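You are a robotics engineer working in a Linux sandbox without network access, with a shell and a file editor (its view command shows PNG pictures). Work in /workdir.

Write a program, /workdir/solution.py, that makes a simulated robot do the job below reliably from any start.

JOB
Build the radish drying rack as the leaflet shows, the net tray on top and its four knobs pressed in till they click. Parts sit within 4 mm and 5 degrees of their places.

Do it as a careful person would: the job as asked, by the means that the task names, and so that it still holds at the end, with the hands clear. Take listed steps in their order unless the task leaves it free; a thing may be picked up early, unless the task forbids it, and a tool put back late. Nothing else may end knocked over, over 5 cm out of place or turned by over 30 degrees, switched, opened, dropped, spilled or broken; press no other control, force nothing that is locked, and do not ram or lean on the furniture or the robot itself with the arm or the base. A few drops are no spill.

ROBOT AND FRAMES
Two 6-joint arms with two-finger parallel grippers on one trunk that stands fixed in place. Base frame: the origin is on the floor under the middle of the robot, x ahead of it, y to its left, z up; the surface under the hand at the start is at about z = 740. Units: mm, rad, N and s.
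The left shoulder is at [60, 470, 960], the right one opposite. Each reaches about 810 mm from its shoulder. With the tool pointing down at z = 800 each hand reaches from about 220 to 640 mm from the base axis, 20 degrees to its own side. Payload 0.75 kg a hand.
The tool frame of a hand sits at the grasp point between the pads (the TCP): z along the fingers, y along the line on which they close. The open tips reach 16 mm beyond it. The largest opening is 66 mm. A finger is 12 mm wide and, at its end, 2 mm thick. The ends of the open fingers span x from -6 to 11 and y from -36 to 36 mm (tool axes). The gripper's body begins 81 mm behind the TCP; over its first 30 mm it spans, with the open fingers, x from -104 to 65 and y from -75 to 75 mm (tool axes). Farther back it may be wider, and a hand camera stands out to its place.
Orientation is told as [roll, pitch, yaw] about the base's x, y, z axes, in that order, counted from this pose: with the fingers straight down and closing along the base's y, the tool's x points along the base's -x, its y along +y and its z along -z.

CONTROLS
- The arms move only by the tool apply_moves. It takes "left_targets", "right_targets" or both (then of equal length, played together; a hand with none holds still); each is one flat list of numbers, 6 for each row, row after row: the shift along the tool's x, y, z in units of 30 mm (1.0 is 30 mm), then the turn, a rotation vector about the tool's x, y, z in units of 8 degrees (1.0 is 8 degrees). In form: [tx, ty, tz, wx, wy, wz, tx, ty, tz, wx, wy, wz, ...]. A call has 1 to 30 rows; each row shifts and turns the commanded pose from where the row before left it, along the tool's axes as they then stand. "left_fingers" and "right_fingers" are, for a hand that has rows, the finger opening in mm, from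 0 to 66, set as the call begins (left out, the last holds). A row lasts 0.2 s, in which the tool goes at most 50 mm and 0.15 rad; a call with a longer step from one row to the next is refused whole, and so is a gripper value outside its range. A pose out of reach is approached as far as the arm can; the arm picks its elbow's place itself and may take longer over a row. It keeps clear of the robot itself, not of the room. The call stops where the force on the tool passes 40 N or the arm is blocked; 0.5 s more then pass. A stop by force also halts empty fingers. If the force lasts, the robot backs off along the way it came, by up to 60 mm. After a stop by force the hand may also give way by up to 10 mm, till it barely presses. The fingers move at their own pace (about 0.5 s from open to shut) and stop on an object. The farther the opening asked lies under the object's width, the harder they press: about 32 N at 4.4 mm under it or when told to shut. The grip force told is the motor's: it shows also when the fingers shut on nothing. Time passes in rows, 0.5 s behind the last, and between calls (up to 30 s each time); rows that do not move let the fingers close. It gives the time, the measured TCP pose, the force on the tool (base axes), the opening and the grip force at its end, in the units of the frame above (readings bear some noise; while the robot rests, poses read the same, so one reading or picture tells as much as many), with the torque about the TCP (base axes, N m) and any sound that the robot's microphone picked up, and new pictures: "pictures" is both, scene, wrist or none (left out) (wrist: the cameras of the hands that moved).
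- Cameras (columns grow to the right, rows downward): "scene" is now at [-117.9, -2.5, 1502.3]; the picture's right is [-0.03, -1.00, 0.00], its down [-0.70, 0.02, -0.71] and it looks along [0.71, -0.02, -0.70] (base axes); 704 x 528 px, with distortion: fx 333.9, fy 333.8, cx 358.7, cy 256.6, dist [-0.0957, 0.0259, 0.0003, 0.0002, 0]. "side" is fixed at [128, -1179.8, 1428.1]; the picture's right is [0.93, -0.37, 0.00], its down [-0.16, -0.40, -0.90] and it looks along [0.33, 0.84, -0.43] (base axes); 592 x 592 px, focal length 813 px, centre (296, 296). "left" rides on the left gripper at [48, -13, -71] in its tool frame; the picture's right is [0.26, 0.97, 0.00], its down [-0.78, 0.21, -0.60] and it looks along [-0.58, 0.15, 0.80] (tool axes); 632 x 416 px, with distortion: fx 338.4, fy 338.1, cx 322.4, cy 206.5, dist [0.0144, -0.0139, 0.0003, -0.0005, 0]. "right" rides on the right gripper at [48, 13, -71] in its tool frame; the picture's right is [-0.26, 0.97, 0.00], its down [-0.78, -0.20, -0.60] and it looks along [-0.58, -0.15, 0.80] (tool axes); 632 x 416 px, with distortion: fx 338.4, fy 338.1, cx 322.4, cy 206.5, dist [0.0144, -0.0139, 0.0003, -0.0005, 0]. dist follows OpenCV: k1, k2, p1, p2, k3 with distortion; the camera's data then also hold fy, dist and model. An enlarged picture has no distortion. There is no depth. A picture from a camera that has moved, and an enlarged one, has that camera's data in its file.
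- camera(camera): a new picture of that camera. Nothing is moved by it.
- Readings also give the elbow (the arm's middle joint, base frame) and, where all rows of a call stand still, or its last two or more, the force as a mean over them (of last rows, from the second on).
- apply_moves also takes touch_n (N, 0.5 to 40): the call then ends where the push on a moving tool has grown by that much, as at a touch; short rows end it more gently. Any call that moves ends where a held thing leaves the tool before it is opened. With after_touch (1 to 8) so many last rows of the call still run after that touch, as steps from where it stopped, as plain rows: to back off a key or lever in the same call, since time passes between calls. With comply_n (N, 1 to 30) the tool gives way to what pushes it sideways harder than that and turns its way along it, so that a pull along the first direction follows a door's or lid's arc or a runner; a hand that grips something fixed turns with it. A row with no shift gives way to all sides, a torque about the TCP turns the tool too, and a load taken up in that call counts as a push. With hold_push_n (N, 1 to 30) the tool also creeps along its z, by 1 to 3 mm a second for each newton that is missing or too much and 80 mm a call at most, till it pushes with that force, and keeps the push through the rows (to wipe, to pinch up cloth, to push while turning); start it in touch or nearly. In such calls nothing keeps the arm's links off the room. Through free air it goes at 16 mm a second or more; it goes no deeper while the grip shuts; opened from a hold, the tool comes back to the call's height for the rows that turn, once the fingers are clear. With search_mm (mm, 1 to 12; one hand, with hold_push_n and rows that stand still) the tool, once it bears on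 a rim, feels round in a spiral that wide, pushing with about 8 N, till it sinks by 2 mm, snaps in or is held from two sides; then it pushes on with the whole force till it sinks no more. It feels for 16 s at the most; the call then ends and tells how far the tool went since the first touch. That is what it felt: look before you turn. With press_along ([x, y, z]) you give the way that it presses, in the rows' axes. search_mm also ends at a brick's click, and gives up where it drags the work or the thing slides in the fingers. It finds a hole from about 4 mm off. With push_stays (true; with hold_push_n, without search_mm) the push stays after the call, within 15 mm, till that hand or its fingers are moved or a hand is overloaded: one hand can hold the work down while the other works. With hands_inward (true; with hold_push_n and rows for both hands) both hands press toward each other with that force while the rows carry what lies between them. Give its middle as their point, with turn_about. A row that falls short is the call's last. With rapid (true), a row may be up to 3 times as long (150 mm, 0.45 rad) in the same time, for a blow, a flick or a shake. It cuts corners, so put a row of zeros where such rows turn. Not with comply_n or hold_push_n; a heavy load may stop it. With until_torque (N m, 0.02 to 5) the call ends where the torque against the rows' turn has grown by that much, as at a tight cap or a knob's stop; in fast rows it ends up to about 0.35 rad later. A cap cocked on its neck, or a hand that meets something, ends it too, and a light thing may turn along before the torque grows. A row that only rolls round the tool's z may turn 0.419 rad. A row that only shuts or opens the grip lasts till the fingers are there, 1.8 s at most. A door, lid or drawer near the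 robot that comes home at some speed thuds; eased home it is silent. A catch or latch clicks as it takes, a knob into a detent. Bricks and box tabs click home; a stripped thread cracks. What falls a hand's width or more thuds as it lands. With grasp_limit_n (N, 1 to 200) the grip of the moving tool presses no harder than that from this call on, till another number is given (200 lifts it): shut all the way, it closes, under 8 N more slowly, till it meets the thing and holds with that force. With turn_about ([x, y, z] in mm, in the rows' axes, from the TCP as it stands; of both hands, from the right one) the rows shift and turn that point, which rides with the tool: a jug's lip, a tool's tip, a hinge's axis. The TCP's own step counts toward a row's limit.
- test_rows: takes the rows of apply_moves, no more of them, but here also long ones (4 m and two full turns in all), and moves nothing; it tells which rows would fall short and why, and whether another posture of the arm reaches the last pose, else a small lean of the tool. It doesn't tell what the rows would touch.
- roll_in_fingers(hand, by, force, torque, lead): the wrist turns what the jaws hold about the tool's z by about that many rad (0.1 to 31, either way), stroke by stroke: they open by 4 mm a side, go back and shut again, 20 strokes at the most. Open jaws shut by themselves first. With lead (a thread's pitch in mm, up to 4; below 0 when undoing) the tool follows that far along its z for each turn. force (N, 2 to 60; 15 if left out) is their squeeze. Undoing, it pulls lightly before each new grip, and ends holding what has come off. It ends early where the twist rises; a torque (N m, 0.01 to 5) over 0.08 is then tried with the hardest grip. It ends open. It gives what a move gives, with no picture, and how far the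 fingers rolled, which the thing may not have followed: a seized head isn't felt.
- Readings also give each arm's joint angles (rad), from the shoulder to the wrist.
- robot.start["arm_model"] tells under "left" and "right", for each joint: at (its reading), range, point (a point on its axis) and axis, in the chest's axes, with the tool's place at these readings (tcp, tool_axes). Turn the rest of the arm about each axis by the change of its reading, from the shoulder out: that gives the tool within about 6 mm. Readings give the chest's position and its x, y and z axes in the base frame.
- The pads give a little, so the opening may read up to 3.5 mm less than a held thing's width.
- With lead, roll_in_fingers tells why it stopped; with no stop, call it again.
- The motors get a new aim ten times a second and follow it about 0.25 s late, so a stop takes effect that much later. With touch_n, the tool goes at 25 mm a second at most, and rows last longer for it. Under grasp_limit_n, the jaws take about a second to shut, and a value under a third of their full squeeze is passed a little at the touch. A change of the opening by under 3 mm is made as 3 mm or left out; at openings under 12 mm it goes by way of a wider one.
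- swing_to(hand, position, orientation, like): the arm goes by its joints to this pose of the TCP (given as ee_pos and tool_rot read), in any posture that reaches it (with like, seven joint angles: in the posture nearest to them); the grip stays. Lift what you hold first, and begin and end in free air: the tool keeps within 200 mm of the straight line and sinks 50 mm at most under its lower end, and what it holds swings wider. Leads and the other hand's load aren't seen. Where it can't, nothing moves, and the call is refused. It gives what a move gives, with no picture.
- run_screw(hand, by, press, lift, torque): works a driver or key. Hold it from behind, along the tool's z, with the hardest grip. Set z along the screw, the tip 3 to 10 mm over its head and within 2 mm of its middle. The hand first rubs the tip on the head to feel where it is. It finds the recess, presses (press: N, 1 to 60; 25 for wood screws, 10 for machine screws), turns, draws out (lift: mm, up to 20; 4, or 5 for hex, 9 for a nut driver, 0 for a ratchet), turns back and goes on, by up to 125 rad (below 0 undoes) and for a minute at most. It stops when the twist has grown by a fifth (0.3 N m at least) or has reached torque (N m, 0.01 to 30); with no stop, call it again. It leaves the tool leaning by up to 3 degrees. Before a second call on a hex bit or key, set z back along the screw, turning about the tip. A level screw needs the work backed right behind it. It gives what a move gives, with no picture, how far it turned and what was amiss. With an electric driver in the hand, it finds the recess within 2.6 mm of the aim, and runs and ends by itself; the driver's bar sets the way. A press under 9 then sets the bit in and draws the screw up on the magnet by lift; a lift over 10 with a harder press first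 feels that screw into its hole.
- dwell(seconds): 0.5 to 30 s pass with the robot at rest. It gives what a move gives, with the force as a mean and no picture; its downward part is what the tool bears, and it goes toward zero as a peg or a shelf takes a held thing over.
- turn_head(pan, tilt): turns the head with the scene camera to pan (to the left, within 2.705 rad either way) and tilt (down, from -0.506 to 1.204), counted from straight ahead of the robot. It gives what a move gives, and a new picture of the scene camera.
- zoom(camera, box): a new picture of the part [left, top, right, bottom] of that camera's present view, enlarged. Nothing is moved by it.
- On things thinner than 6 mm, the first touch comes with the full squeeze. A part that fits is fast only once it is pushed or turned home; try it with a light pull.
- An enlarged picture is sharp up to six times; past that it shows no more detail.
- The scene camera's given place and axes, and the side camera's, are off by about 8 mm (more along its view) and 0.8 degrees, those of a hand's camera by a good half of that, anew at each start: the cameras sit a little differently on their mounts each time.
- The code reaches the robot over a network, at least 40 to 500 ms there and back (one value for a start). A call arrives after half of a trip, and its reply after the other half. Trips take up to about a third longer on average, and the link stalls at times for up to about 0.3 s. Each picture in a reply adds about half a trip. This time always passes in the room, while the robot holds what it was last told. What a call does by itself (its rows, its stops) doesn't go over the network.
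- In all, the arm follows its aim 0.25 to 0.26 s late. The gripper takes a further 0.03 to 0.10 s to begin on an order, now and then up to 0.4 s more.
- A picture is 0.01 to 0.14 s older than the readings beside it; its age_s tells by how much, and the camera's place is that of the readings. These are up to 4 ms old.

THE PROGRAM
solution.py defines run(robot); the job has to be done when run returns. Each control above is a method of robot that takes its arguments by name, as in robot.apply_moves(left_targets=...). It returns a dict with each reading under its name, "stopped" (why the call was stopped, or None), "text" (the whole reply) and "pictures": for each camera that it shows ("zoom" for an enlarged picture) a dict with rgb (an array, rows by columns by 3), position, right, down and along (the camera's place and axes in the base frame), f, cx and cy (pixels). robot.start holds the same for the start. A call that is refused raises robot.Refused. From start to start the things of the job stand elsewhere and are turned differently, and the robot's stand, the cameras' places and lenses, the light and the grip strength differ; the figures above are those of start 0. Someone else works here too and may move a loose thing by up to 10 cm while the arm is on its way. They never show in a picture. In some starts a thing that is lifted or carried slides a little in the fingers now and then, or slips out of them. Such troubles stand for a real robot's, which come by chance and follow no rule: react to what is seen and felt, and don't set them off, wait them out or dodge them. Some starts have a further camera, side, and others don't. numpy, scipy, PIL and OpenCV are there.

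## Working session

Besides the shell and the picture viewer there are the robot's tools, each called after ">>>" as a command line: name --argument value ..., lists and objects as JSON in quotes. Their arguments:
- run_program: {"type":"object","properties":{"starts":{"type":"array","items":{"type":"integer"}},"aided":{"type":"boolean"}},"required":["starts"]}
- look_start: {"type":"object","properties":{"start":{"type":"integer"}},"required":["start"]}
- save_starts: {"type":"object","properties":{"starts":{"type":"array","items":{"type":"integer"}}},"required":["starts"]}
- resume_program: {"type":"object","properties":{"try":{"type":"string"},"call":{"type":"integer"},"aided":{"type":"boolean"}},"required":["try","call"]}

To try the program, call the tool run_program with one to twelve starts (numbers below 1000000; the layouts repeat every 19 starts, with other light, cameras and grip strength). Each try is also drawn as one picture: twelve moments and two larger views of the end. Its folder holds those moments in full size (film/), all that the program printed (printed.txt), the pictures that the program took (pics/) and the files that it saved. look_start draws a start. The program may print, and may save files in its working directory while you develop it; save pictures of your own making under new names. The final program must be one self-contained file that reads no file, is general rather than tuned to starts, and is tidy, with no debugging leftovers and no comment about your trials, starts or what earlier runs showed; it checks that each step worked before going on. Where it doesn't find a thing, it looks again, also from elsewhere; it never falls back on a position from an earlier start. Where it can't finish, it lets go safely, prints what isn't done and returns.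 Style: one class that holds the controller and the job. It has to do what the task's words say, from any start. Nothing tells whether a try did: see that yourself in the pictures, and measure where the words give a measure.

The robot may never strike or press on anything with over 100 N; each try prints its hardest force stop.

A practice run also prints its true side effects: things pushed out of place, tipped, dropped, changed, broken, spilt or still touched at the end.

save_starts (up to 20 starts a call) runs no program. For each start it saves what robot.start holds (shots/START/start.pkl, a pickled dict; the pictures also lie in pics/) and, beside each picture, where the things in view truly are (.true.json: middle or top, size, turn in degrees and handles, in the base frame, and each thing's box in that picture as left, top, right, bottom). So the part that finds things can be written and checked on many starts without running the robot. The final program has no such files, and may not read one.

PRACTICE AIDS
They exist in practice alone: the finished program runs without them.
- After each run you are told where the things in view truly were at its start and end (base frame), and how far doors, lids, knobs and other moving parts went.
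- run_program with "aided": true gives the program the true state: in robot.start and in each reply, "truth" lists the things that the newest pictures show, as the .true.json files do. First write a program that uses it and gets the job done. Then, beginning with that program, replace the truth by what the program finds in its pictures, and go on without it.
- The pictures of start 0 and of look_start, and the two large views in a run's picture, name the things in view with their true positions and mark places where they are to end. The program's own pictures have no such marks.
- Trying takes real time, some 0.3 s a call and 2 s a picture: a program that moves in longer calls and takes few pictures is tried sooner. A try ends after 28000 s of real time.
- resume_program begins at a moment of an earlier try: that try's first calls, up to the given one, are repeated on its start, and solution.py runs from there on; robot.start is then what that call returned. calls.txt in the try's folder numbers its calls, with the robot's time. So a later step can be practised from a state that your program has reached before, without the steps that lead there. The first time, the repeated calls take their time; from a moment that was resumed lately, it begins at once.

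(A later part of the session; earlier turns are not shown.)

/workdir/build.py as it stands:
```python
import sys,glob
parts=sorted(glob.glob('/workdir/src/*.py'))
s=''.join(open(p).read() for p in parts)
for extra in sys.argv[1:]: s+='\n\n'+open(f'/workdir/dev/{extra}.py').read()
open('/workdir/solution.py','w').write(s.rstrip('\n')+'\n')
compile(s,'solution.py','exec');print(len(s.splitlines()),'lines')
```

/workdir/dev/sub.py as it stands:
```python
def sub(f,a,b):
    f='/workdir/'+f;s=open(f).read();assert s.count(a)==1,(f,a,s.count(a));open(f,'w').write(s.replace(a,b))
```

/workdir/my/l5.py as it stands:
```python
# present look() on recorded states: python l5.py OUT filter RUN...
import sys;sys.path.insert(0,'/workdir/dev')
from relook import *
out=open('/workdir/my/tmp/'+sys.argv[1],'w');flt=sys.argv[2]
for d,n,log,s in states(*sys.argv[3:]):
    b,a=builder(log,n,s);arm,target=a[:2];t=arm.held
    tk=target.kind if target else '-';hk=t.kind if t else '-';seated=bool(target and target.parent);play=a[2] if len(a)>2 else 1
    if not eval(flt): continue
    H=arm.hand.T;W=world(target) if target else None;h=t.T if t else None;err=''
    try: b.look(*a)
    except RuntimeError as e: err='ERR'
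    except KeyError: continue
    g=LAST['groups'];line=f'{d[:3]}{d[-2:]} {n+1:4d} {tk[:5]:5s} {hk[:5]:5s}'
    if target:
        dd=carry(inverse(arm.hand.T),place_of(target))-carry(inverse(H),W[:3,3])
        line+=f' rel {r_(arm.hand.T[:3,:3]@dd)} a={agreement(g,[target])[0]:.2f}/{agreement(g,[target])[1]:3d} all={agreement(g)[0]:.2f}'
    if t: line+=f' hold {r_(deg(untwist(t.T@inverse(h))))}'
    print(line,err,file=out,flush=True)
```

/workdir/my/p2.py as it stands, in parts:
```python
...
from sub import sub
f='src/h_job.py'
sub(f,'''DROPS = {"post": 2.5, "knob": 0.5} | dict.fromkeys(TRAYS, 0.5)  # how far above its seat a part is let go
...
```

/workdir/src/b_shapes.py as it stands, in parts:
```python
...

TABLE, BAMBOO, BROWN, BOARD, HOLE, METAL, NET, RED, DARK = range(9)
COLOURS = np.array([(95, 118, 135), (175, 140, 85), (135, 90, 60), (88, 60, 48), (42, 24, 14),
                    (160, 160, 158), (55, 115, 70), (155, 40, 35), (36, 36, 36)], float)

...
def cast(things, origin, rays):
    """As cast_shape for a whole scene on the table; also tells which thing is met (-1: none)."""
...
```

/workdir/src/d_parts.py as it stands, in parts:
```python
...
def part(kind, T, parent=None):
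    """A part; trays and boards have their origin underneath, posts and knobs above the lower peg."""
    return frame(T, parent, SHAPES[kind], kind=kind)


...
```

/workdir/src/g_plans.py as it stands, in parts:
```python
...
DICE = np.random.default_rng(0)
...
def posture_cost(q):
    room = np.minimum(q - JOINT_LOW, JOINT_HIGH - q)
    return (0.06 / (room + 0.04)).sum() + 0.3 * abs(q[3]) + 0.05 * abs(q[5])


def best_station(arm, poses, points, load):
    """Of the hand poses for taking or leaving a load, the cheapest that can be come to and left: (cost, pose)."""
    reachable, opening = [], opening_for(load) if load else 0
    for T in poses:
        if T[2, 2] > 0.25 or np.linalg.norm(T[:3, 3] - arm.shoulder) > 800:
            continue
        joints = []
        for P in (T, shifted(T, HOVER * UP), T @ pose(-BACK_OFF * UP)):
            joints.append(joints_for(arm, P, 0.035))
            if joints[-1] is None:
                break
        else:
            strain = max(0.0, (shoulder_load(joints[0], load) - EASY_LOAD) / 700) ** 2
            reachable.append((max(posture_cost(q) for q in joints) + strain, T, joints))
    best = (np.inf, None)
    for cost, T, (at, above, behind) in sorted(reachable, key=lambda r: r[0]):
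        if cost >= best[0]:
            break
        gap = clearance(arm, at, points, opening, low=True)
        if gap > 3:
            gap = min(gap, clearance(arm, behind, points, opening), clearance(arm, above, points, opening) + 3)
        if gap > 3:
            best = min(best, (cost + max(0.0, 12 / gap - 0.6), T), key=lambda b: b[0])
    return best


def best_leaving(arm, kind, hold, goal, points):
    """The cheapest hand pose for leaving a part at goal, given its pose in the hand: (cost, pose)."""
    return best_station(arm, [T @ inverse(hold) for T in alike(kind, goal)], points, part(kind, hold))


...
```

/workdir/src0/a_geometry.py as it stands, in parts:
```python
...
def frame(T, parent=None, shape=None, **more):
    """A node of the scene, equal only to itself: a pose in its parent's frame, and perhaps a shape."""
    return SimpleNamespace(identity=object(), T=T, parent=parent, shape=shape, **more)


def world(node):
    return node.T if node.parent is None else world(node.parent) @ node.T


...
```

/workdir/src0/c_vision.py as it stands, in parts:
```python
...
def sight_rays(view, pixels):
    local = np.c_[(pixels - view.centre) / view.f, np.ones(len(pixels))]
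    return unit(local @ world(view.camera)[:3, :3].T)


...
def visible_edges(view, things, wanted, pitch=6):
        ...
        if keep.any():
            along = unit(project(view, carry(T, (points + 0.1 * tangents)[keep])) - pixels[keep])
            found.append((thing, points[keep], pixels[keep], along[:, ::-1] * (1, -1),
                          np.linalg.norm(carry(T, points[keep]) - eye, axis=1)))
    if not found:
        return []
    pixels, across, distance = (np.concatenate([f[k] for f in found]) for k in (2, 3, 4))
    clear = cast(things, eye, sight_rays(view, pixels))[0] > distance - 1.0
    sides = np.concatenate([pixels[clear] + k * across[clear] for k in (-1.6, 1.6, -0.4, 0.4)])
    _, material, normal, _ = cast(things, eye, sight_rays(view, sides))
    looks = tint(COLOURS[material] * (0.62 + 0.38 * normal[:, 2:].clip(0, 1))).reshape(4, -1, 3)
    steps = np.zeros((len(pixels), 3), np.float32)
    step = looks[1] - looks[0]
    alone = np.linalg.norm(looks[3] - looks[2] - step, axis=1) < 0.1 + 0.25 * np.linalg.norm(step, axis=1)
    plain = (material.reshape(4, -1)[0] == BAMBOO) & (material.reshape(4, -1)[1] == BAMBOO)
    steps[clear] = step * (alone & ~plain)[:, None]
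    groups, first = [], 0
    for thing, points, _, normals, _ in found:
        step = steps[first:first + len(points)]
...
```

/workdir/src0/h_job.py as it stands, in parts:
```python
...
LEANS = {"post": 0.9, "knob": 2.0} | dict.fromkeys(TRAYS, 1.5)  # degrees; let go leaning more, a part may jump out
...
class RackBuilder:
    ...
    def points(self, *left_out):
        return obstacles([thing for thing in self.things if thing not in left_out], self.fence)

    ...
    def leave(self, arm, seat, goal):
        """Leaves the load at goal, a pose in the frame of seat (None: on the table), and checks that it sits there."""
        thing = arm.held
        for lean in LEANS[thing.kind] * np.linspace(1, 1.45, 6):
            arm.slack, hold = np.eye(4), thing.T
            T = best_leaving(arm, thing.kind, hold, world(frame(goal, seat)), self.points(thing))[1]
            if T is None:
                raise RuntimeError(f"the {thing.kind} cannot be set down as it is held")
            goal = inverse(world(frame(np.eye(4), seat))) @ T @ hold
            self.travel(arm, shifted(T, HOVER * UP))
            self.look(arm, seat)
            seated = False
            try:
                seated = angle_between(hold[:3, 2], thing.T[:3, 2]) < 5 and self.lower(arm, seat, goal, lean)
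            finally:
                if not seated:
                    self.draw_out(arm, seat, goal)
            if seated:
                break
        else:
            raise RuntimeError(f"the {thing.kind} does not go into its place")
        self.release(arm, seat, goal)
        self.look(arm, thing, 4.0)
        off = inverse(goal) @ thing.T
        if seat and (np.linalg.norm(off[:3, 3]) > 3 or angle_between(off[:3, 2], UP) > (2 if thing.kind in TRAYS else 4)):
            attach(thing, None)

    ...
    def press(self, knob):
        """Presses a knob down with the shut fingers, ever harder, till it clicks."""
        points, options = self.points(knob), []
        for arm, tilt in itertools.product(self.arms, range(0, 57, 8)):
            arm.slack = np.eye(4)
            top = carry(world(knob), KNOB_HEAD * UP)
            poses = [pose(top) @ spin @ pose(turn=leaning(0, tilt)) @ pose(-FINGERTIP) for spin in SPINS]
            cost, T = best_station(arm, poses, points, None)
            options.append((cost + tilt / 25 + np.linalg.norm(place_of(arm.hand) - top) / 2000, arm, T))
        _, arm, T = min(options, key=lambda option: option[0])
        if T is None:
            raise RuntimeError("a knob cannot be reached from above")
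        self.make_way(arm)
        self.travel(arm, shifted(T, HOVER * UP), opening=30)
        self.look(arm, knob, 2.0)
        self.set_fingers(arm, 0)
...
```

View /workdir/my/a.png

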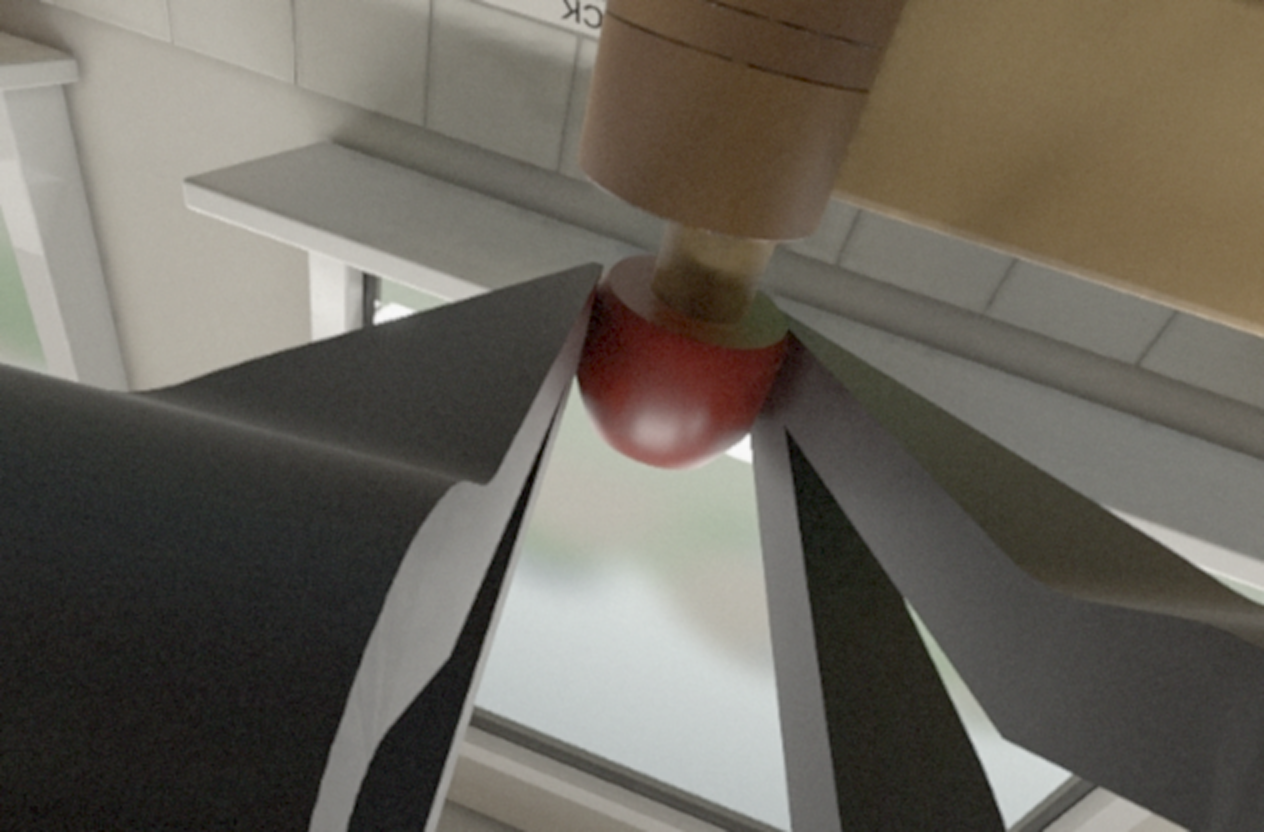

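```bash
cd /workdir && cat > my/p3.py <<'EOF'
import sys;sys.path.insert(0,'/workdir/dev')
from sub import sub
sub('src/b_shapes.py','''TABLE, BAMBOO, BROWN, BOARD, HOLE, METAL, NET, RED, DARK = range(9)''','''TABLE, BAMBOO, BROWN, BOARD, HOLE, METAL, NET, RED, DARK, ROOM = range(10)''')
sub('src/b_shapes.py','''(155, 40, 35), (36, 36, 36)], float)''','''(155, 40, 35), (36, 36, 36), (165, 162, 152)], float)''')
sub('src/c_vision.py','''    sides = np.concatenate([pixels[clear] + k * across[clear] for k in (-1.6, 1.6, -0.4, 0.4)])
    _, material, normal, _ = cast(things, eye, sight_rays(view, sides))
''','''    rays = sight_rays(view, np.concatenate([pixels[clear] + k * across[clear] for k in (-1.6, 1.6, -0.4, 0.4)]))
    reach, material, normal, owner = cast(things, eye, rays)
    material[(owner < 0) & (np.abs(eye + reach[:, None] * rays)[:, :2].max(1) > 900)] = ROOM
''')
f='src/g_plans.py'
sub(f,'''def best_station(arm, poses, points, load):
    """Of the hand poses for taking or leaving a load, the cheapest that can be come to and left: (cost, pose)."""''','''def best_station(arm, poses, points, load, whim=0.0):
    """Of the hand poses for taking or leaving a load, the cheapest that can be come to and left: (cost, pose).

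    With some whim it is not always the same one.
    """''')
sub(f,'''            reachable.append((max(posture_cost(q) for q in joints) + strain, T, joints))''','''            glare = 4 * max(0.0, (T @ arm.camera.T)[2, 2] + 0.25)  # a camera that looks upward sees little
            reachable.append((max(map(posture_cost, joints)) + strain + glare + whim * DICE.random(), T, joints))''')
sub(f,'def best_leaving(arm, kind, hold, goal, points):','def best_leaving(arm, kind, hold, goal, points, whim=0.0):')
sub(f,'points, part(kind, hold))\n','points, part(kind, hold), whim)\n')
f='src/h_job.py'
sub(f,'''        for lean in LEANS[thing.kind] * np.linspace(1, 1.45, 6):
            arm.slack, hold = np.eye(4), thing.T
            T = best_leaving(arm, thing.kind, hold, world(frame(goal, seat)), self.points(thing))[1]
''','''        for attempt in range(6):
            arm.slack, hold = np.eye(4), thing.T
            lean, whim = LEANS[thing.kind] * (1 + 0.09 * attempt), 0.7 * (self.setbacks + attempt // 2)
            T = best_leaving(arm, thing.kind, hold, world(frame(goal, seat)), self.points(thing), whim)[1]
''')
sub(f,'best_station(arm, poses, points, None)','best_station(arm, poses, points, None, 0.7 * self.setbacks)')
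EOF
python my/p3.py; cat my/r1.py; python my/l5.py b.txt "'knob' in hk and tk!='-'" 043_start79; grep -E "look.*net tray.*hold" runs/043_start79/dbg.txt | cut -c1-100 | paste - my/tmp/b.txt | cut -c1-170
```

```text
# offline rehearsal of the planning, with perfect arms and no pictures
import sys;sys.path.insert(0,'/workdir/dev')
import lib
from lib import *
lib.aim_for=lambda arm,q:q
class Fake:
    Refused=KeyboardInterrupt
    def __init__(s,r): s.start=r
class R(RackBuilder):
    def send(s,arm,aims,opening=None,**k):
        arm.aim=arm.q=aims[-1].copy();arm.hand.T=hand_pose(arm,arm.q);s.rows+=len(aims)
        if opening is not None: arm.width=opening or (WIDTHS[s.cur.kind]-1)
    def slide(s,arm,point,goal,*a):
        s.send(arm,[s.reach(arm,shifted(arm.hand.T,goal-carry(arm.hand.T,point)))])
    def look(s,*a): s.snapped=True
    def calibrate(s):
        s.park(*s.arms);s.calibrated=True
        for arm in s.arms:
            tray=min(of_kind(s.things,*TRAYS),key=lambda t:np.linalg.norm(place_of(t)-arm.shoulder));n=0
            heading = bearing(place_of(tray) - arm.shoulder);near = max(0.0, np.linalg.norm((place_of(tray) - arm.shoulder)[:2]) - 500)
            for ahead,height,turn,tilt,roll in TRAY_LOOKOUTS: n+=s.visit(arm,pose(place_of(tray)+about_z(heading)@(ahead-near,0,height),leaning(heading+turn,tilt,roll)))
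            s.out.append(f'cal{n}');s.park(arm)
    def survey(s):
        s.park(*s.arms);s.awkward=[k for k in of_kind(s.things,'knob','post') if k.parent is None];s.surveyed=True
    def move(s,plan,seat,goal):
        if plan.cost==np.inf: return super().move(plan,seat,goal)
        s.cur=plan.thing;tag=plan.thing.kind[0]+('' if seat else '@%.0f,%.0f'%tuple(goal[:2,3]))
        T=best_leaving(plan.arm,plan.thing.kind,plan.hold,world(frame(goal,seat)),s.points(plan.thing))[1];L=part(plan.thing.kind,plan.hold)
        M=[shoulder_load(joints_for(plan.arm,X),L)/1000 for X in (world(plan.thing)@inverse(plan.hold),T)]
        s.out.append(f'{tag}:{plan.arm.name[0].upper()}{plan.cost:.1f}'+(f'({M[0]:.1f}>{M[1]:.1f})' if max(M)>13.3 else ''))
        try: super().move(plan,seat,goal)
        except RuntimeError as e: s.out.append(f'!!{e}');raise
    def seize(s,arm,t,h):
        s.cur=t
        if t.kind==TRAYS[0]: s.out.append('d%.0f,%.0f,%.0f>%.0f,%.0f,%.0f:'%(*t.T[:2,3],np.degrees(bearing(t.T[:,0]))%180,*s.site[:2,3],np.degrees(bearing(s.site[:,0]))%180)+arm.name[0])
        super().seize(arm,t,h)
    def press(s,k):
        try: super().press(k)
        except RuntimeError as e: s.out.append(f'!!{e}');raise
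for n in map(int,sys.argv[1:]):
    d=glob.glob(f'/workdir/runs/02[23]_start{19+n%19}')[0];b=R(Fake(pickle.load(open(d+'/log.pkl','rb'))[0][2]))
    st=pickle.load(open(d+'/state.pkl','rb'));st.pop('unchecked');st.pop('clicks',0);b.__dict__.update(st);b.out=[];b.rows=0;t0=time.time()
    tt=of_kind(shot(n%19)[1],'knob');off=np.mean([place_of(k) for k in of_kind(b.things,'knob')],0)-np.mean([place_of(k) for k in tt],0)
    for a in b.arms: a.errors[6:8]=off[:2];a.hand.T=hand_pose(a,a.q)
    if n>=19:
        rng=np.random.default_rng(n)
        for _ in range(300):
            t=rng.choice([t for t in b.things if t.parent is None and t.kind!='board']);T=t.T;a=rng.uniform(0,7);t.T=shifted(pose(T[:3,3],about_z(rng.uniform(-.3,.3))@T[:3,:3]),rng.uniform(40,100)*np.array([np.cos(a),np.sin(a),0]))
            P=skins([t]);c=((P[:,:2]-PLAN[0,0])/4).astype(int).clip(0,np.array(b.table.shape)-1)
            if KDTree(b.points(t)[:,:2]).query(P[:,:2])[0].min()>15 and b.table[c[:,0],c[:,1]].all() and min(np.linalg.norm(place_of(t)-a.shoulder) for a in b.arms)<740: b.out.append(f'moved {t.kind} {place_of(t)[:2].round()}');break
            t.T=T
    b.work();print(n,f'{time.time()-t0:.0f}s',b.rows,*b.out,flush=True)
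    pickle.dump((b.things,b.fence,b.arms),open(f'/tmp/end{n}.pkl','wb'))
    im=np.full((800,1600,3),255,np.uint8);im[np.kron(b.table,np.ones((4,4)))[:790,:1600].nonzero()]=230
    for P,c in ((b.fence,(255,0,0)),(skins(b.things),(0,0,0))):
        for p in P: cv2.circle(im,(int(p[1]+800),int(p[0]-170)),1,c,-1)
    cv2.imwrite(f'/workdir/my/plan_{n}.png',cv2.resize(im[::-1,::-1],None,fx=.5,fy=.5,interpolation=cv2.INTER_AREA))
[521 886s]   look l net tray rel -2.1 0.5 0.7 moved -1.8 0.7 -0.0 a=0.91/219 all=0.88/303  hold 0.1 	04379  521 net t knob  rel  -2.1   0.5   0.7 a=0.91/219 all=0.88 hold
[531 896s]   look l net tray rel -0.0 -0.4 0.1 moved 0.1 -0.4 0.0 a=0.83/212 all=0.81/311  hold 0.1 	04379  531 net t knob  rel  -0.0  -0.4   0.1 a=0.83/212 all=0.81 hold
[541 906s]   look l net tray rel -0.8 -0.3 0.2 moved -0.6 -0.1 0.0 a=0.94/208 all=0.87/295  hold -0.	04379  541 net t knob  rel  -0.8  -0.3   0.2 a=0.94/208 all=0.87 hold
[549 914s]   look l net tray rel 0.1 -0.0 -0.2 moved 0.1 0.0 0.0 a=0.86/210 all=0.86/300  hold 0.3 0	04379  549 net t knob  rel   0.1  -0.0  -0.2 a=0.86/210 all=0.86 hold
[563 927s]   look l net tray rel 0.1 -0.2 0.2 moved 0.1 -0.1 0.0 a=0.80/189 all=0.80/305  hold 0.1 -	04379  563 net t knob  rel   0.1  -0.2   0.2 a=0.80/189 all=0.80 hold
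[599 987s]   look l net tray rel -0.1 0.8 -0.2 moved -0.1 0.7 -0.0 a=0.94/116 all=0.91/147  hold -0.	04379  599 net t knob  rel  -0.1   0.8  -0.2 a=0.94/116 all=0.91 hold
[606 995s]   look l net tray rel 0.0 -0.3 0.0 moved 0.0 -0.3 -0.0 a=0.86/103 all=0.84/141  hold -0.2	04379  606 net t knob  rel   0.0  -0.3   0.0 a=0.86/103 all=0.84 hold
[616 1004s]   look l net tray rel -0.4 -0.5 -0.4 moved -0.3 -0.5 -0.0 a=0.81/105 all=0.78/154  hold 	04379  616 net t knob  rel  -0.4  -0.5  -0.4 a=0.81/105 all=0.78 hold
[649 1066s]   look r net tray rel 1.1 -1.1 1.4 moved 1.1 -1.0 0.1 a=0.77/214 all=0.76/344  hold 0.2 	04379  649 net t knob  rel   1.1  -1.1   1.4 a=0.77/214 all=0.76 hold
[656 1073s]   look r net tray rel -0.1 -0.1 0.3 moved -0.2 0.1 0.0 a=0.71/214 all=0.71/349  hold 0.1	04379  656 net t knob  rel  -0.1  -0.1   0.3 a=0.71/214 all=0.71 hold
[668 1084s]   look r net tray rel -0.4 -0.6 -0.2 moved -0.0 -0.2 0.0 a=0.73/216 all=0.77/322  hold -	04379  668 net t knob  rel  -0.4  -0.6  -0.2 a=0.73/216 all=0.77 hold
[701 1151s]   look r net tray rel -0.8 -0.4 0.4 moved -0.7 -0.3 0.0 a=0.92/148 all=0.80/204  hold 0.	04379  701 net t knob  rel  -0.8  -0.4   0.4 a=0.92/148 all=0.80 hold
[709 1159s]   look r net tray rel 0.0 0.2 0.5 moved -0.1 0.1 0.0 a=0.79/161 all=0.70/236  hold 0.1 0	04379  709 net t knob  rel   0.0   0.2   0.5 a=0.79/159 all=0.71 hold
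[723 1172s]   look r net tray rel 0.5 0.6 -0.3 moved 0.6 0.4 0.0 a=0.63/162 all=0.61/243  hold 0.1 0	04379  723 net t knob  rel   0.5   0.6  -0.3 a=0.64/160 all=0.62 hold
```

```bash
cd /workdir && export OMP_NUM_THREADS=1 OPENBLAS_NUM_THREADS=1; (python my/r1.py 0 1 2 3 4 5 6 7 8 > my/tmp/ra.txt 2>&1 & python my/r1.py 9 10 11 12 13 14 15 16 17 18 > my/tmp/rb.txt 2>&1; wait); cat my/tmp/ra.txt my/tmp/rb.txt | grep -v "The rack is built" | sed -E 's/ p:[LR][0-2]\.[0-9]//g; s/cal[0-9] //g' | cut -c1-240; python build.py dbg w
```

```text
Still running in the background as job /tmp/bash_jobs.1000/113f4e9a7b2e (pid 7940).
```

```bash
cat /tmp/bash_jobs.1000/113f4e9a7b2e/stdout
```

```text
0 70s 1904 d562,88,165>520,85,75:l k@290,120:L3.1 s:L0.9 n:R4.0(11.0>13.5) k:L3.2 k:L2.7 k:R2.8 k:L3.1
1 46s 1925 d594,-52,73>560,-80,105:r k@370,-160:R0.8 s:L6.2(13.4>14.2) n:R1.8 k:L3.7 k:R3.1 k:R3.5 k:R2.7
2 31s 2038 d479,-39,95>440,-35,90:r k@310,140:L1.0 k@410,-640:R1.1 s:L1.7(13.4>8.8) n:R1.1 k:L2.7 k:L2.7 k:R2.6 k:L5.7
3 46s 1994 d467,98,5>480,70,165:l k@390,-240:R2.8 s:L0.9 n:R2.7 k:L3.3 k:L2.8 k:R2.9 k:R3.2
4 84s 1978 d514,-13,163>460,25,90:l k@370,200:L1.9 k@430,360:L8.2 s:L1.0 n:R1.8 k:L2.8 k:L2.9 k:R2.7 k:R4.4
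5 59s 2003 d561,33,42>500,25,90:r k@330,-280:R1.0 k@310,140:L1.0 s:L1.2 n:R2.0 k:L2.8 k:L4.2 k:R2.8 k:R3.0
6 123s 2006 k@410,-660:R0.9 k@450,-560:R0.8 d557,28,2>460,-20,90:r s:L1.7 n:R1.2 k:L3.6 k:R3.0 k:R2.6 k:R2.6
7 46s 1964 d507,34,107>480,25,90:l k@310,100:L1.0 k@450,-560:R10.2(13.3>10.8) s:L1.3 n:R1.8 k:L3.3 k:L3.8 k:R2.8 k:R2.6
8 67s 1900 d495,62,143>440,70,90:l k@390,700:L1.1 s:L0.9 n:R2.6 k:L2.8 k:L2.6 k:R2.9 k:R2.7
9 80s 2029 d574,97,123>520,40,90:l k@310,100:L1.7 s:L1.5(12.5>13.3) n:R2.4 k:L3.1 k:L2.8 k:R3.0 k:L2.9
10 85s 1993 d458,-82,88>480,-50,105:r k@310,160:L0.8 k@350,-180:R1.0 s:L1.9(11.8>13.4) n:R1.4 k:L2.8 k:L3.2 k:R3.0 k:R2.9
11 57s 1836 d524,-103,100>480,-125,90:r s:L4.1(12.6>13.9) n:R0.8 k:L2.9 k:L3.6 k:R3.3 k:R3.0
12 34s 1955 d546,69,21>500,25,75:l k@310,120:L1.3 s:L1.3 n:R2.1 k:L2.9 k:L2.6 k:R3.2 k:L3.7
13 49s 1937 d575,182,71>520,220,90:l k@350,180:L1.0 s:L0.8 n:L11.4(14.8>9.2) k:L3.9 k:L2.8 k:L3.6 k:R2.9
14 48s 1924 d580,63,19>500,70,75:l k@410,660:L2.8 s:L0.9 n:R3.8(8.5>13.4) k:L2.9 k:L2.8 k:R2.8 k:R4.8
15 105s 2126 k@310,-140:R0.9 k@350,200:L0.8 k@390,-700:R1.4 d562,-121,1>480,-80,105:r s:L2.8(12.1>13.6) n:R0.9 k:L2.8 k:R3.3 k:R2.8 k:R2.9
16 48s 2029 d516,180,175>460,115,60:l k@290,120:L1.5 k@350,220:L3.2 k@350,740:L1.6 s:L0.8 n:R4.0(10.4>13.7) k:L3.2 k:L4.4 k:L3.4 k:L2.8
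17 34s 1822 d532,-29,81>460,-35,90:r k@390,240:L0.9 s:L2.0 n:R1.2 k:L2.7 k:L3.0 k:R2.7 k:R4.1
18 49s 2047 k@410,-660:R1.3 s:L2.3 k@450,380:L8.2 k@450,560:L9.7 n:R1.3 k:L2.8 k:L2.8 k:R2.9 k:L6.2
2055 lines
```

>>> run_program --starts '[80,81,82,83,84,85,86,87]'

```text
start 80: the program ran to its end; ended at 1112 s after 685 calls; force stops 0; side effects: none; picture: runs/044_start80/film.png
truly, at the start (base frame, mm): drip tray middle [512.0, -11.0, 756.0], turned 163.0 degrees; slatted tray middle [552.0, 510.0, 756.0], turned 90.0 degrees; net tray middle [522.0, -398.0, 756.0], turned 90.0 degrees; bamboo post middle [498.0, 272.0, 785.0], turned -92.0 degrees; bamboo post middle [528.0, -178.0, 785.0], turned -95.0 degrees; bamboo post middle [546.0, 270.0, 785.0], turned -92.0 degrees; bamboo post middle [576.0, -182.0, 785.0], turned -95.0 degrees; bamboo post middle [594.0, 268.0, 785.0], turned -92.0 degrees; bamboo post middle [624.0, -186.0, 785.0], turned -95.0 degrees; bamboo post middle [642.0, 267.0, 785.0], turned -92.0 degrees; bamboo post middle [672.0, -190.0, 785.0], turned -95.0 degrees; corner knob middle [414.0, 180.0, 752.0], turned -51.0 degrees; corner knob middle [383.0, -283.0, 752.0], turned 149.0 degrees; corner knob middle [658.0, 146.0, 752.0], turned -154.0 degrees; corner knob middle [334.0, -58.0, 752.0], turned -57.0 degrees; peg board middle [552.0, -180.0, 748.0], turned -95.0 degrees
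truly, at the end (base frame, mm): drip tray middle [467.0, 17.0, 756.0], turned 94.0 degrees; slatted tray middle [467.0, 17.0, 846.0], turned 94.0 degrees; net tray middle [522.0, -398.0, 756.0], turned 90.0 degrees; bamboo post middle [527.0, 131.0, 801.0], turned 133.0 degrees; bamboo post middle [543.0, -88.0, 801.0], turned -73.0 degrees; bamboo post middle [393.0, 230.0, 750.0], turned -124.0 degrees; bamboo post middle [408.0, -98.0, 801.0], turned -99.0 degrees; bamboo post middle [391.0, 121.0, 801.0], turned -131.0 degrees; bamboo post middle [391.0, 121.0, 891.0], turned -56.0 degrees; bamboo post middle [527.0, 132.0, 891.0], turned -116.0 degrees; bamboo post middle [544.0, -88.0, 891.0], turned -86.0 degrees; corner knob middle [449.0, 208.0, 752.0], turned -142.0 degrees; corner knob middle [383.0, -283.0, 752.0], turned 149.0 degrees; corner knob middle [400.0, 363.0, 752.0], turned 90.0 degrees; corner knob middle [334.0, -58.0, 752.0], turned -57.0 degrees
Not done: upper posts, net tray, knobs (a part cannot be brought to its place).
686 calls 1110s cpu 204 | 169:the post is not where it was | 664:a part cannot be brought to its place | 669:a part cannot be brought to its place | 673:a part cannot be brought to its place | 677:a part cannot be brought to its place | 681:a part cannot be brought to its place | 685:a part cannot be brought to its place

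start 81: the program ran to its end; ended at 1370 s after 684 calls; force stops 0; side effects: rack post6 on the floor; picture: runs/044_start81/film.png
truly, at the start (base frame, mm): drip tray middle [561.0, 42.0, 756.0], turned -137.0 degrees; slatted tray middle [538.0, 455.0, 756.0], turned -13.0 degrees; net tray middle [470.0, -414.0, 756.0], turned 139.0 degrees; bamboo post middle [416.0, 250.0, 785.0], turned -98.0 degrees; bamboo post middle [438.0, -171.0, 785.0], turned -91.0 degrees; bamboo post middle [464.0, 244.0, 785.0], turned -98.0 degrees; bamboo post middle [486.0, -172.0, 785.0], turned -91.0 degrees; bamboo post middle [511.0, 237.0, 785.0], turned -98.0 degrees; bamboo post middle [534.0, -173.0, 785.0], turned -91.0 degrees; bamboo post middle [559.0, 230.0, 785.0], turned -98.0 degrees; bamboo post middle [582.0, -174.0, 785.0], turned -91.0 degrees; corner knob middle [370.0, 65.0, 752.0], turned 165.0 degrees; corner knob middle [290.0, -85.0, 752.0], turned -62.0 degrees; corner knob middle [334.0, 133.0, 752.0], turned 135.0 degrees; corner knob middle [375.0, -34.0, 752.0], turned 54.0 degrees; peg board middle [462.0, -171.0, 748.0], turned -91.0 degrees
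truly, at the end (base frame, mm): drip tray middle [431.0, 23.0, 756.0], turned -90.0 degrees; slatted tray middle [431.0, 23.0, 846.0], turned -90.0 degrees; net tray middle [470.0, -414.0, 756.0], turned 139.0 degrees; bamboo post middle [498.0, 133.0, 801.0], turned -91.0 degrees; bamboo post middle [499.0, -87.0, 801.0], turned -90.0 degrees; bamboo post middle [363.0, 133.0, 801.0], turned -120.0 degrees; bamboo post middle [363.0, -88.0, 801.0], turned -90.0 degrees; bamboo post middle [268.0, 170.0, 749.0], turned 45.0 degrees; bamboo post middle [363.0, 132.0, 891.0], turned -60.0 degrees; bamboo post middle [22.0, 487.0, 10.0], turned -15.0 degrees; bamboo post middle [499.0, -87.0, 891.0], turned -75.0 degrees; corner knob middle [437.0, 328.0, 752.0], turned -91.0 degrees; corner knob middle [290.0, -85.0, 752.0], turned -62.0 degrees; corner knob middle [320.0, 78.0, 752.0], turned -86.0 degrees; corner knob middle [351.0, -270.0, 752.0], turned -90.0 degrees
Not done: upper posts, net tray, knobs (a part cannot be brought to its place).
685 calls 1370s cpu 284 | 515:the post is not where it was | 598:a part cannot be brought to its place | 615:a part cannot be brought to its place | 632:a part cannot be brought to its place | 649:a part cannot be brought to its place | 666:a part cannot be brought to its place | 683:a part cannot be brought to its place

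start 82: the program ran to its end; ended at 1116 s after 692 calls; force stops 0; side effects: none; picture: runs/044_start82/film.png
truly, at the start (base frame, mm): drip tray middle [564.0, 6.0, 756.0], turned 1.0 degrees; slatted tray middle [486.0, 343.0, 756.0], turned 165.0 degrees; net tray middle [536.0, -404.0, 756.0], turned 177.0 degrees; bamboo post middle [496.0, 160.0, 785.0], turned -79.0 degrees; bamboo post middle [506.0, -231.0, 785.0], turned -93.0 degrees; bamboo post middle [543.0, 169.0, 785.0], turned -79.0 degrees; bamboo post middle [554.0, -233.0, 785.0], turned -93.0 degrees; bamboo post middle [590.0, 178.0, 785.0], turned -79.0 degrees; bamboo post middle [602.0, -235.0, 785.0], turned -93.0 degrees; bamboo post middle [637.0, 187.0, 785.0], turned -79.0 degrees; bamboo post middle [650.0, -237.0, 785.0], turned -93.0 degrees; corner knob middle [376.0, -67.0, 752.0], turned -49.0 degrees; corner knob middle [465.0, -133.0, 752.0], turned 38.0 degrees; corner knob middle [339.0, 174.0, 752.0], turned 123.0 degrees; corner knob middle [359.0, -383.0, 752.0], turned 83.0 degrees; peg board middle [520.0, 164.0, 748.0], turned -79.0 degrees
truly, at the end (base frame, mm): drip tray middle [449.0, -49.0, 756.0], turned 86.0 degrees; slatted tray middle [465.0, -40.0, 849.0], turned -90.0 degrees; net tray middle [508.0, -18.0, 927.0], turned -89.0 degrees; bamboo post middle [857.0, 66.0, 750.0], turned -81.0 degrees; bamboo post middle [516.0, -160.0, 803.0], turned -93.0 degrees; bamboo post middle [393.0, 68.0, 802.0], turned -93.0 degrees; bamboo post middle [375.0, -155.0, 801.0], turned -63.0 degrees; bamboo post middle [548.0, 71.0, 836.0], turned -88.0 degrees; bamboo post middle [549.0, -142.0, 888.0], turned -118.0 degrees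; bamboo post middle [424.0, 84.0, 889.0], turned -104.0 degrees; bamboo post middle [425.0, -130.0, 940.0], turned -64.0 degrees; corner knob middle [401.0, -656.0, 752.0], turned -90.0 degrees; corner knob middle [441.0, -561.0, 752.0], turned -91.0 degrees; corner knob middle [578.0, 88.0, 894.0], turned 94.0 degrees; corner knob middle [359.0, -383.0, 752.0], turned 83.0 degrees
Not done: knobs (the drip tray is not to be seen).
693 calls 1116s cpu 215 | 446:the post is not where it was | 529:the post is not where it was | 640:a knob does not click | 652:the drip tray is not to be seen | 662:the drip tray is not to be seen | 672:the drip tray is not to be seen | 682:the drip tray is not to be seen | 692:the drip tray is not to be seen

start 83: the program ran to its end; ended at 825 s after 525 calls; force stops 0; side effects: rack post5 on the floor; rack post6 on the floor; picture: runs/044_start83/film.png
truly, at the start (base frame, mm): drip tray middle [499.0, 20.0, 756.0], turned -73.0 degrees; slatted tray middle [492.0, 481.0, 756.0], turned -138.0 degrees; net tray middle [548.0, -322.0, 756.0], turned 175.0 degrees; bamboo post middle [428.0, 212.0, 785.0], turned -85.0 degrees; bamboo post middle [436.0, -167.0, 785.0], turned -90.0 degrees; bamboo post middle [476.0, 216.0, 785.0], turned -85.0 degrees; bamboo post middle [484.0, -167.0, 785.0], turned -90.0 degrees; bamboo post middle [523.0, 220.0, 785.0], turned -85.0 degrees; bamboo post middle [532.0, -167.0, 785.0], turned -90.0 degrees; bamboo post middle [571.0, 224.0, 785.0], turned -85.0 degrees; bamboo post middle [580.0, -167.0, 785.0], turned -90.0 degrees; corner knob middle [349.0, 36.0, 752.0], turned -54.0 degrees; corner knob middle [311.0, -253.0, 752.0], turned 125.0 degrees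; corner knob middle [342.0, 265.0, 752.0], turned 12.0 degrees; corner knob middle [677.0, -108.0, 752.0], turned -157.0 degrees; peg board middle [460.0, -167.0, 748.0], turned -90.0 degrees
truly, at the end (base frame, mm): drip tray middle [470.0, 29.0, 756.0], turned -88.0 degrees; slatted tray middle [464.0, 20.0, 851.0], turned 89.0 degrees; net tray middle [548.0, -322.0, 756.0], turned 175.0 degrees; bamboo post middle [534.0, 135.0, 804.0], turned -89.0 degrees; bamboo post middle [400.0, -86.0, 804.0], turned -88.0 degrees; bamboo post middle [398.0, 134.0, 802.0], turned -117.0 degrees; bamboo post middle [779.0, -16.0, 750.0], turned -168.0 degrees; bamboo post middle [524.0, 124.0, 900.0], turned -89.0 degrees; bamboo post middle [-1102.0, -795.0, 10.0], turned -149.0 degrees; bamboo post middle [-165.0, -385.0, 10.0], turned 133.0 degrees; bamboo post middle [536.0, -85.0, 805.0], turned -88.0 degrees; corner knob middle [452.0, -537.0, 752.0], turned 90.0 degrees; corner knob middle [311.0, -253.0, 752.0], turned 125.0 degrees; corner knob middle [342.0, 265.0, 752.0], turned 12.0 degrees; corner knob middle [677.0, -108.0, 752.0], turned -157.0 degrees
Not done: upper posts, net tray, knobs (the drip tray is not to be seen).
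526 calls 825s cpu 158 | 408:the post is not where it was | 474:the post is not where it was | 485:the drip tray is not to be seen | 495:the drip tray is not to be seen | 505:the drip tray is not to be seen | 515:the drip tray is not to be seen | 525:the drip tray is not to be seen

start 84: the program ran to its end; ended at 1205 s after 720 calls; force stops 0; side effects: none; picture: runs/044_start84/film.png
truly, at the start (base frame, mm): drip tray middle [495.0, 68.0, 756.0], turned 143.0 degrees; slatted tray middle [621.0, 443.0, 756.0], turned -12.0 degrees; net tray middle [436.0, -367.0, 756.0], turned 29.0 degrees; bamboo post middle [448.0, 281.0, 785.0], turned -91.0 degrees; bamboo post middle [459.0, -111.0, 785.0], turned -89.0 degrees; bamboo post middle [496.0, 280.0, 785.0], turned -91.0 degrees; bamboo post middle [507.0, -111.0, 785.0], turned -89.0 degrees; bamboo post middle [544.0, 279.0, 785.0], turned -91.0 degrees; bamboo post middle [555.0, -110.0, 785.0], turned -89.0 degrees; bamboo post middle [592.0, 278.0, 785.0], turned -91.0 degrees; bamboo post middle [603.0, -109.0, 785.0], turned -89.0 degrees; corner knob middle [299.0, 353.0, 752.0], turned -80.0 degrees; corner knob middle [346.0, -203.0, 752.0], turned -167.0 degrees; corner knob middle [306.0, 175.0, 752.0], turned 73.0 degrees; corner knob middle [459.0, -186.0, 752.0], turned -1.0 degrees; peg board middle [472.0, 280.0, 748.0], turned -91.0 degrees
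truly, at the end (base frame, mm): drip tray middle [436.0, 68.0, 756.0], turned 91.0 degrees; slatted tray middle [437.0, 69.0, 846.0], turned -89.0 degrees; net tray middle [437.0, 69.0, 936.0], turned -89.0 degrees; bamboo post middle [503.0, 179.0, 801.0], turned -105.0 degrees; bamboo post middle [506.0, -41.0, 801.0], turned -74.0 degrees; bamboo post middle [367.0, 177.0, 801.0], turned -120.0 degrees; bamboo post middle [370.0, -42.0, 801.0], turned -74.0 degrees; bamboo post middle [503.0, 179.0, 891.0], turned -104.0 degrees; bamboo post middle [506.0, -41.0, 891.0], turned -90.0 degrees; bamboo post middle [367.0, 178.0, 891.0], turned -120.0 degrees; bamboo post middle [370.0, -42.0, 891.0], turned -74.0 degrees; corner knob middle [503.0, 180.0, 957.0], turned 92.0 degrees; corner knob middle [506.0, -40.0, 957.0], turned -106.0 degrees; corner knob middle [367.0, 178.0, 957.0], turned 57.0 degrees; corner knob middle [370.0, -42.0, 957.0], turned 166.0 degrees
The rack is built and its four knobs have clicked.
721 calls 1204s cpu 173

start 85: the program ran to its end; ended at 1478 s after 988 calls; force stops 0; side effects: none; picture: runs/044_start85/film.png
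truly, at the start (base frame, mm): drip tray middle [577.0, 93.0, 756.0], turned -57.0 degrees; slatted tray middle [632.0, 495.0, 756.0], turned -110.0 degrees; net tray middle [467.0, -363.0, 756.0], turned -23.0 degrees; bamboo post middle [476.0, 291.0, 785.0], turned -93.0 degrees; bamboo post middle [419.0, -148.0, 785.0], turned -90.0 degrees; bamboo post middle [524.0, 288.0, 785.0], turned -93.0 degrees; bamboo post middle [467.0, -148.0, 785.0], turned -90.0 degrees; bamboo post middle [572.0, 285.0, 785.0], turned -93.0 degrees; bamboo post middle [515.0, -148.0, 785.0], turned -90.0 degrees; bamboo post middle [620.0, 283.0, 785.0], turned -93.0 degrees; bamboo post middle [563.0, -148.0, 785.0], turned -90.0 degrees; corner knob middle [343.0, 202.0, 752.0], turned -173.0 degrees; corner knob middle [322.0, -28.0, 752.0], turned -67.0 degrees; corner knob middle [440.0, 473.0, 752.0], turned -164.0 degrees; corner knob middle [400.0, -26.0, 752.0], turned -110.0 degrees; peg board middle [500.0, 290.0, 748.0], turned -93.0 degrees
truly, at the end (base frame, mm): drip tray middle [452.0, 44.0, 756.0], turned -89.0 degrees; slatted tray middle [453.0, 45.0, 846.0], turned -89.0 degrees; net tray middle [453.0, 45.0, 936.0], turned -89.0 degrees; bamboo post middle [519.0, 156.0, 801.0], turned -104.0 degrees; bamboo post middle [522.0, -64.0, 801.0], turned -72.0 degrees; bamboo post middle [383.0, 153.0, 801.0], turned 166.0 degrees; bamboo post middle [386.0, -66.0, 801.0], turned -73.0 degrees; bamboo post middle [519.0, 156.0, 891.0], turned -103.0 degrees; bamboo post middle [522.0, -64.0, 891.0], turned -89.0 degrees; bamboo post middle [383.0, 154.0, 891.0], turned -119.0 degrees; bamboo post middle [386.0, -66.0, 891.0], turned -104.0 degrees; corner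 knob middle [386.0, -66.0, 957.0], turned -161.0 degrees; corner knob middle [522.0, -64.0, 957.0], turned -125.0 degrees; corner knob middle [383.0, 154.0, 957.0], turned 90.0 degrees; corner knob middle [519.0, 156.0, 957.0], turned 79.0 degrees
The rack is built and its four knobs have clicked.
989 calls 1477s cpu 320 | 588:the post is not where it was | 687:the post is not where it was

start 86: the program ran to its end; ended at 1888 s after 845 calls; force stops 0; side effects: none; picture: runs/044_start86/film.png
truly, at the start (base frame, mm): drip tray middle [459.0, -74.0, 756.0], turned 88.0 degrees; slatted tray middle [449.0, 397.0, 756.0], turned -11.0 degrees; net tray middle [482.0, -506.0, 756.0], turned -113.0 degrees; bamboo post middle [499.0, 179.0, 785.0], turned -85.0 degrees; bamboo post middle [398.0, -270.0, 785.0], turned -84.0 degrees; bamboo post middle [547.0, 183.0, 785.0], turned -85.0 degrees; bamboo post middle [446.0, -265.0, 785.0], turned -84.0 degrees; bamboo post middle [595.0, 187.0, 785.0], turned -85.0 degrees; bamboo post middle [493.0, -259.0, 785.0], turned -84.0 degrees; bamboo post middle [643.0, 191.0, 785.0], turned -85.0 degrees; bamboo post middle [541.0, -254.0, 785.0], turned -84.0 degrees; corner knob middle [341.0, -54.0, 752.0], turned -74.0 degrees; corner knob middle [300.0, 69.0, 752.0], turned 6.0 degrees; corner knob middle [386.0, 101.0, 752.0], turned -109.0 degrees; corner knob middle [298.0, -107.0, 752.0], turned -98.0 degrees; peg board middle [523.0, 181.0, 748.0], turned -85.0 degrees
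truly, at the end (base frame, mm): drip tray middle [456.0, -24.0, 756.0], turned 91.0 degrees; slatted tray middle [456.0, -24.0, 846.0], turned 91.0 degrees; net tray middle [482.0, -506.0, 756.0], turned -113.0 degrees; bamboo post middle [568.0, 48.0, 750.0], turned 78.0 degrees; bamboo post middle [752.0, 223.0, 750.0], turned 118.0 degrees; bamboo post middle [503.0, 46.0, 764.0], turned -174.0 degrees; bamboo post middle [406.0, -6.0, 757.0], turned -168.0 degrees; bamboo post middle [522.0, 87.0, 801.0], turned -103.0 degrees; bamboo post middle [526.0, -132.0, 801.0], turned -74.0 degrees; bamboo post middle [386.0, 85.0, 801.0], turned -104.0 degrees; bamboo post middle [390.0, -135.0, 801.0], turned -104.0 degrees; corner knob middle [358.0, -202.0, 752.0], turned -91.0 degrees; corner knob middle [306.0, 160.0, 752.0], turned 89.0 degrees; corner knob middle [389.0, 254.0, 752.0], turned -98.0 degrees; corner knob middle [297.0, -164.0, 752.0], turned 179.0 degrees
Not done: upper posts, net tray, knobs (a part cannot be brought to its place).
846 calls 1888s cpu 419 | 465:the post is not where it was | 488:the post is not where it was | 500:the post is not where it was | 809:a part cannot be brought to its place | 816:a part cannot be brought to its place | 823:a part cannot be brought to its place | 830:a part cannot be brought to its place | 837:a part cannot be brought to its place | 844:a part cannot be brought to its place

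start 87: the program ran to its end; ended at 1155 s after 641 calls; force stops 0; side effects: rack post6 is still touched; picture: runs/044_start87/film.png
truly, at the start (base frame, mm): drip tray middle [513.0, -101.0, 756.0], turned -80.0 degrees; slatted tray middle [587.0, 263.0, 756.0], turned -165.0 degrees; net tray middle [438.0, -535.0, 756.0], turned 87.0 degrees; bamboo post middle [356.0, 71.0, 785.0], turned -90.0 degrees; bamboo post middle [386.0, -317.0, 785.0], turned -90.0 degrees; bamboo post middle [404.0, 71.0, 785.0], turned -90.0 degrees; bamboo post middle [434.0, -317.0, 785.0], turned -90.0 degrees; bamboo post middle [452.0, 71.0, 785.0], turned -90.0 degrees; bamboo post middle [482.0, -317.0, 785.0], turned -90.0 degrees; bamboo post middle [500.0, 71.0, 785.0], turned -90.0 degrees; bamboo post middle [530.0, -317.0, 785.0], turned -90.0 degrees; corner knob middle [353.0, -14.0, 752.0], turned 24.0 degrees; corner knob middle [306.0, -111.0, 752.0], turned -44.0 degrees; corner knob middle [369.0, 276.0, 752.0], turned -77.0 degrees; corner knob middle [341.0, -248.0, 752.0], turned 97.0 degrees; peg board middle [380.0, 71.0, 748.0], turned -90.0 degrees
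truly, at the end (base frame, mm): drip tray middle [444.0, -128.0, 756.0], turned -90.0 degrees; slatted tray middle [444.0, -128.0, 846.0], turned 90.0 degrees; net tray middle [438.0, -535.0, 756.0], turned 87.0 degrees; bamboo post middle [512.0, -18.0, 801.0], turned -92.0 degrees; bamboo post middle [512.0, -238.0, 801.0], turned -90.0 degrees; bamboo post middle [376.0, -18.0, 801.0], turned -90.0 degrees; bamboo post middle [376.0, -238.0, 801.0], turned -61.0 degrees; bamboo post middle [837.0, -265.0, 752.0], turned -111.0 degrees; bamboo post middle [512.0, -19.0, 891.0], turned -75.0 degrees; bamboo post middle [17.0, 102.0, 149.0], turned -103.0 degrees; bamboo post middle [377.0, -18.0, 891.0], turned -90.0 degrees; corner knob middle [330.0, 183.0, 752.0], turned 90.0 degrees; corner knob middle [306.0, -111.0, 752.0], turned -44.0 degrees; corner knob middle [369.0, 276.0, 752.0], turned -77.0 degrees; corner knob middle [302.0, -773.0, 752.0], turned 89.0 degrees
Not done: upper posts, net tray, knobs (a post is not to be found).
642 calls 1155s cpu 214 | 464:the post is not where it was | 549:a post is not to be found | 568:a post is not to be found | 586:a post is not to be found | 604:a post is not to be found | 622:a post is not to be found | 640:a post is not to be found
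```

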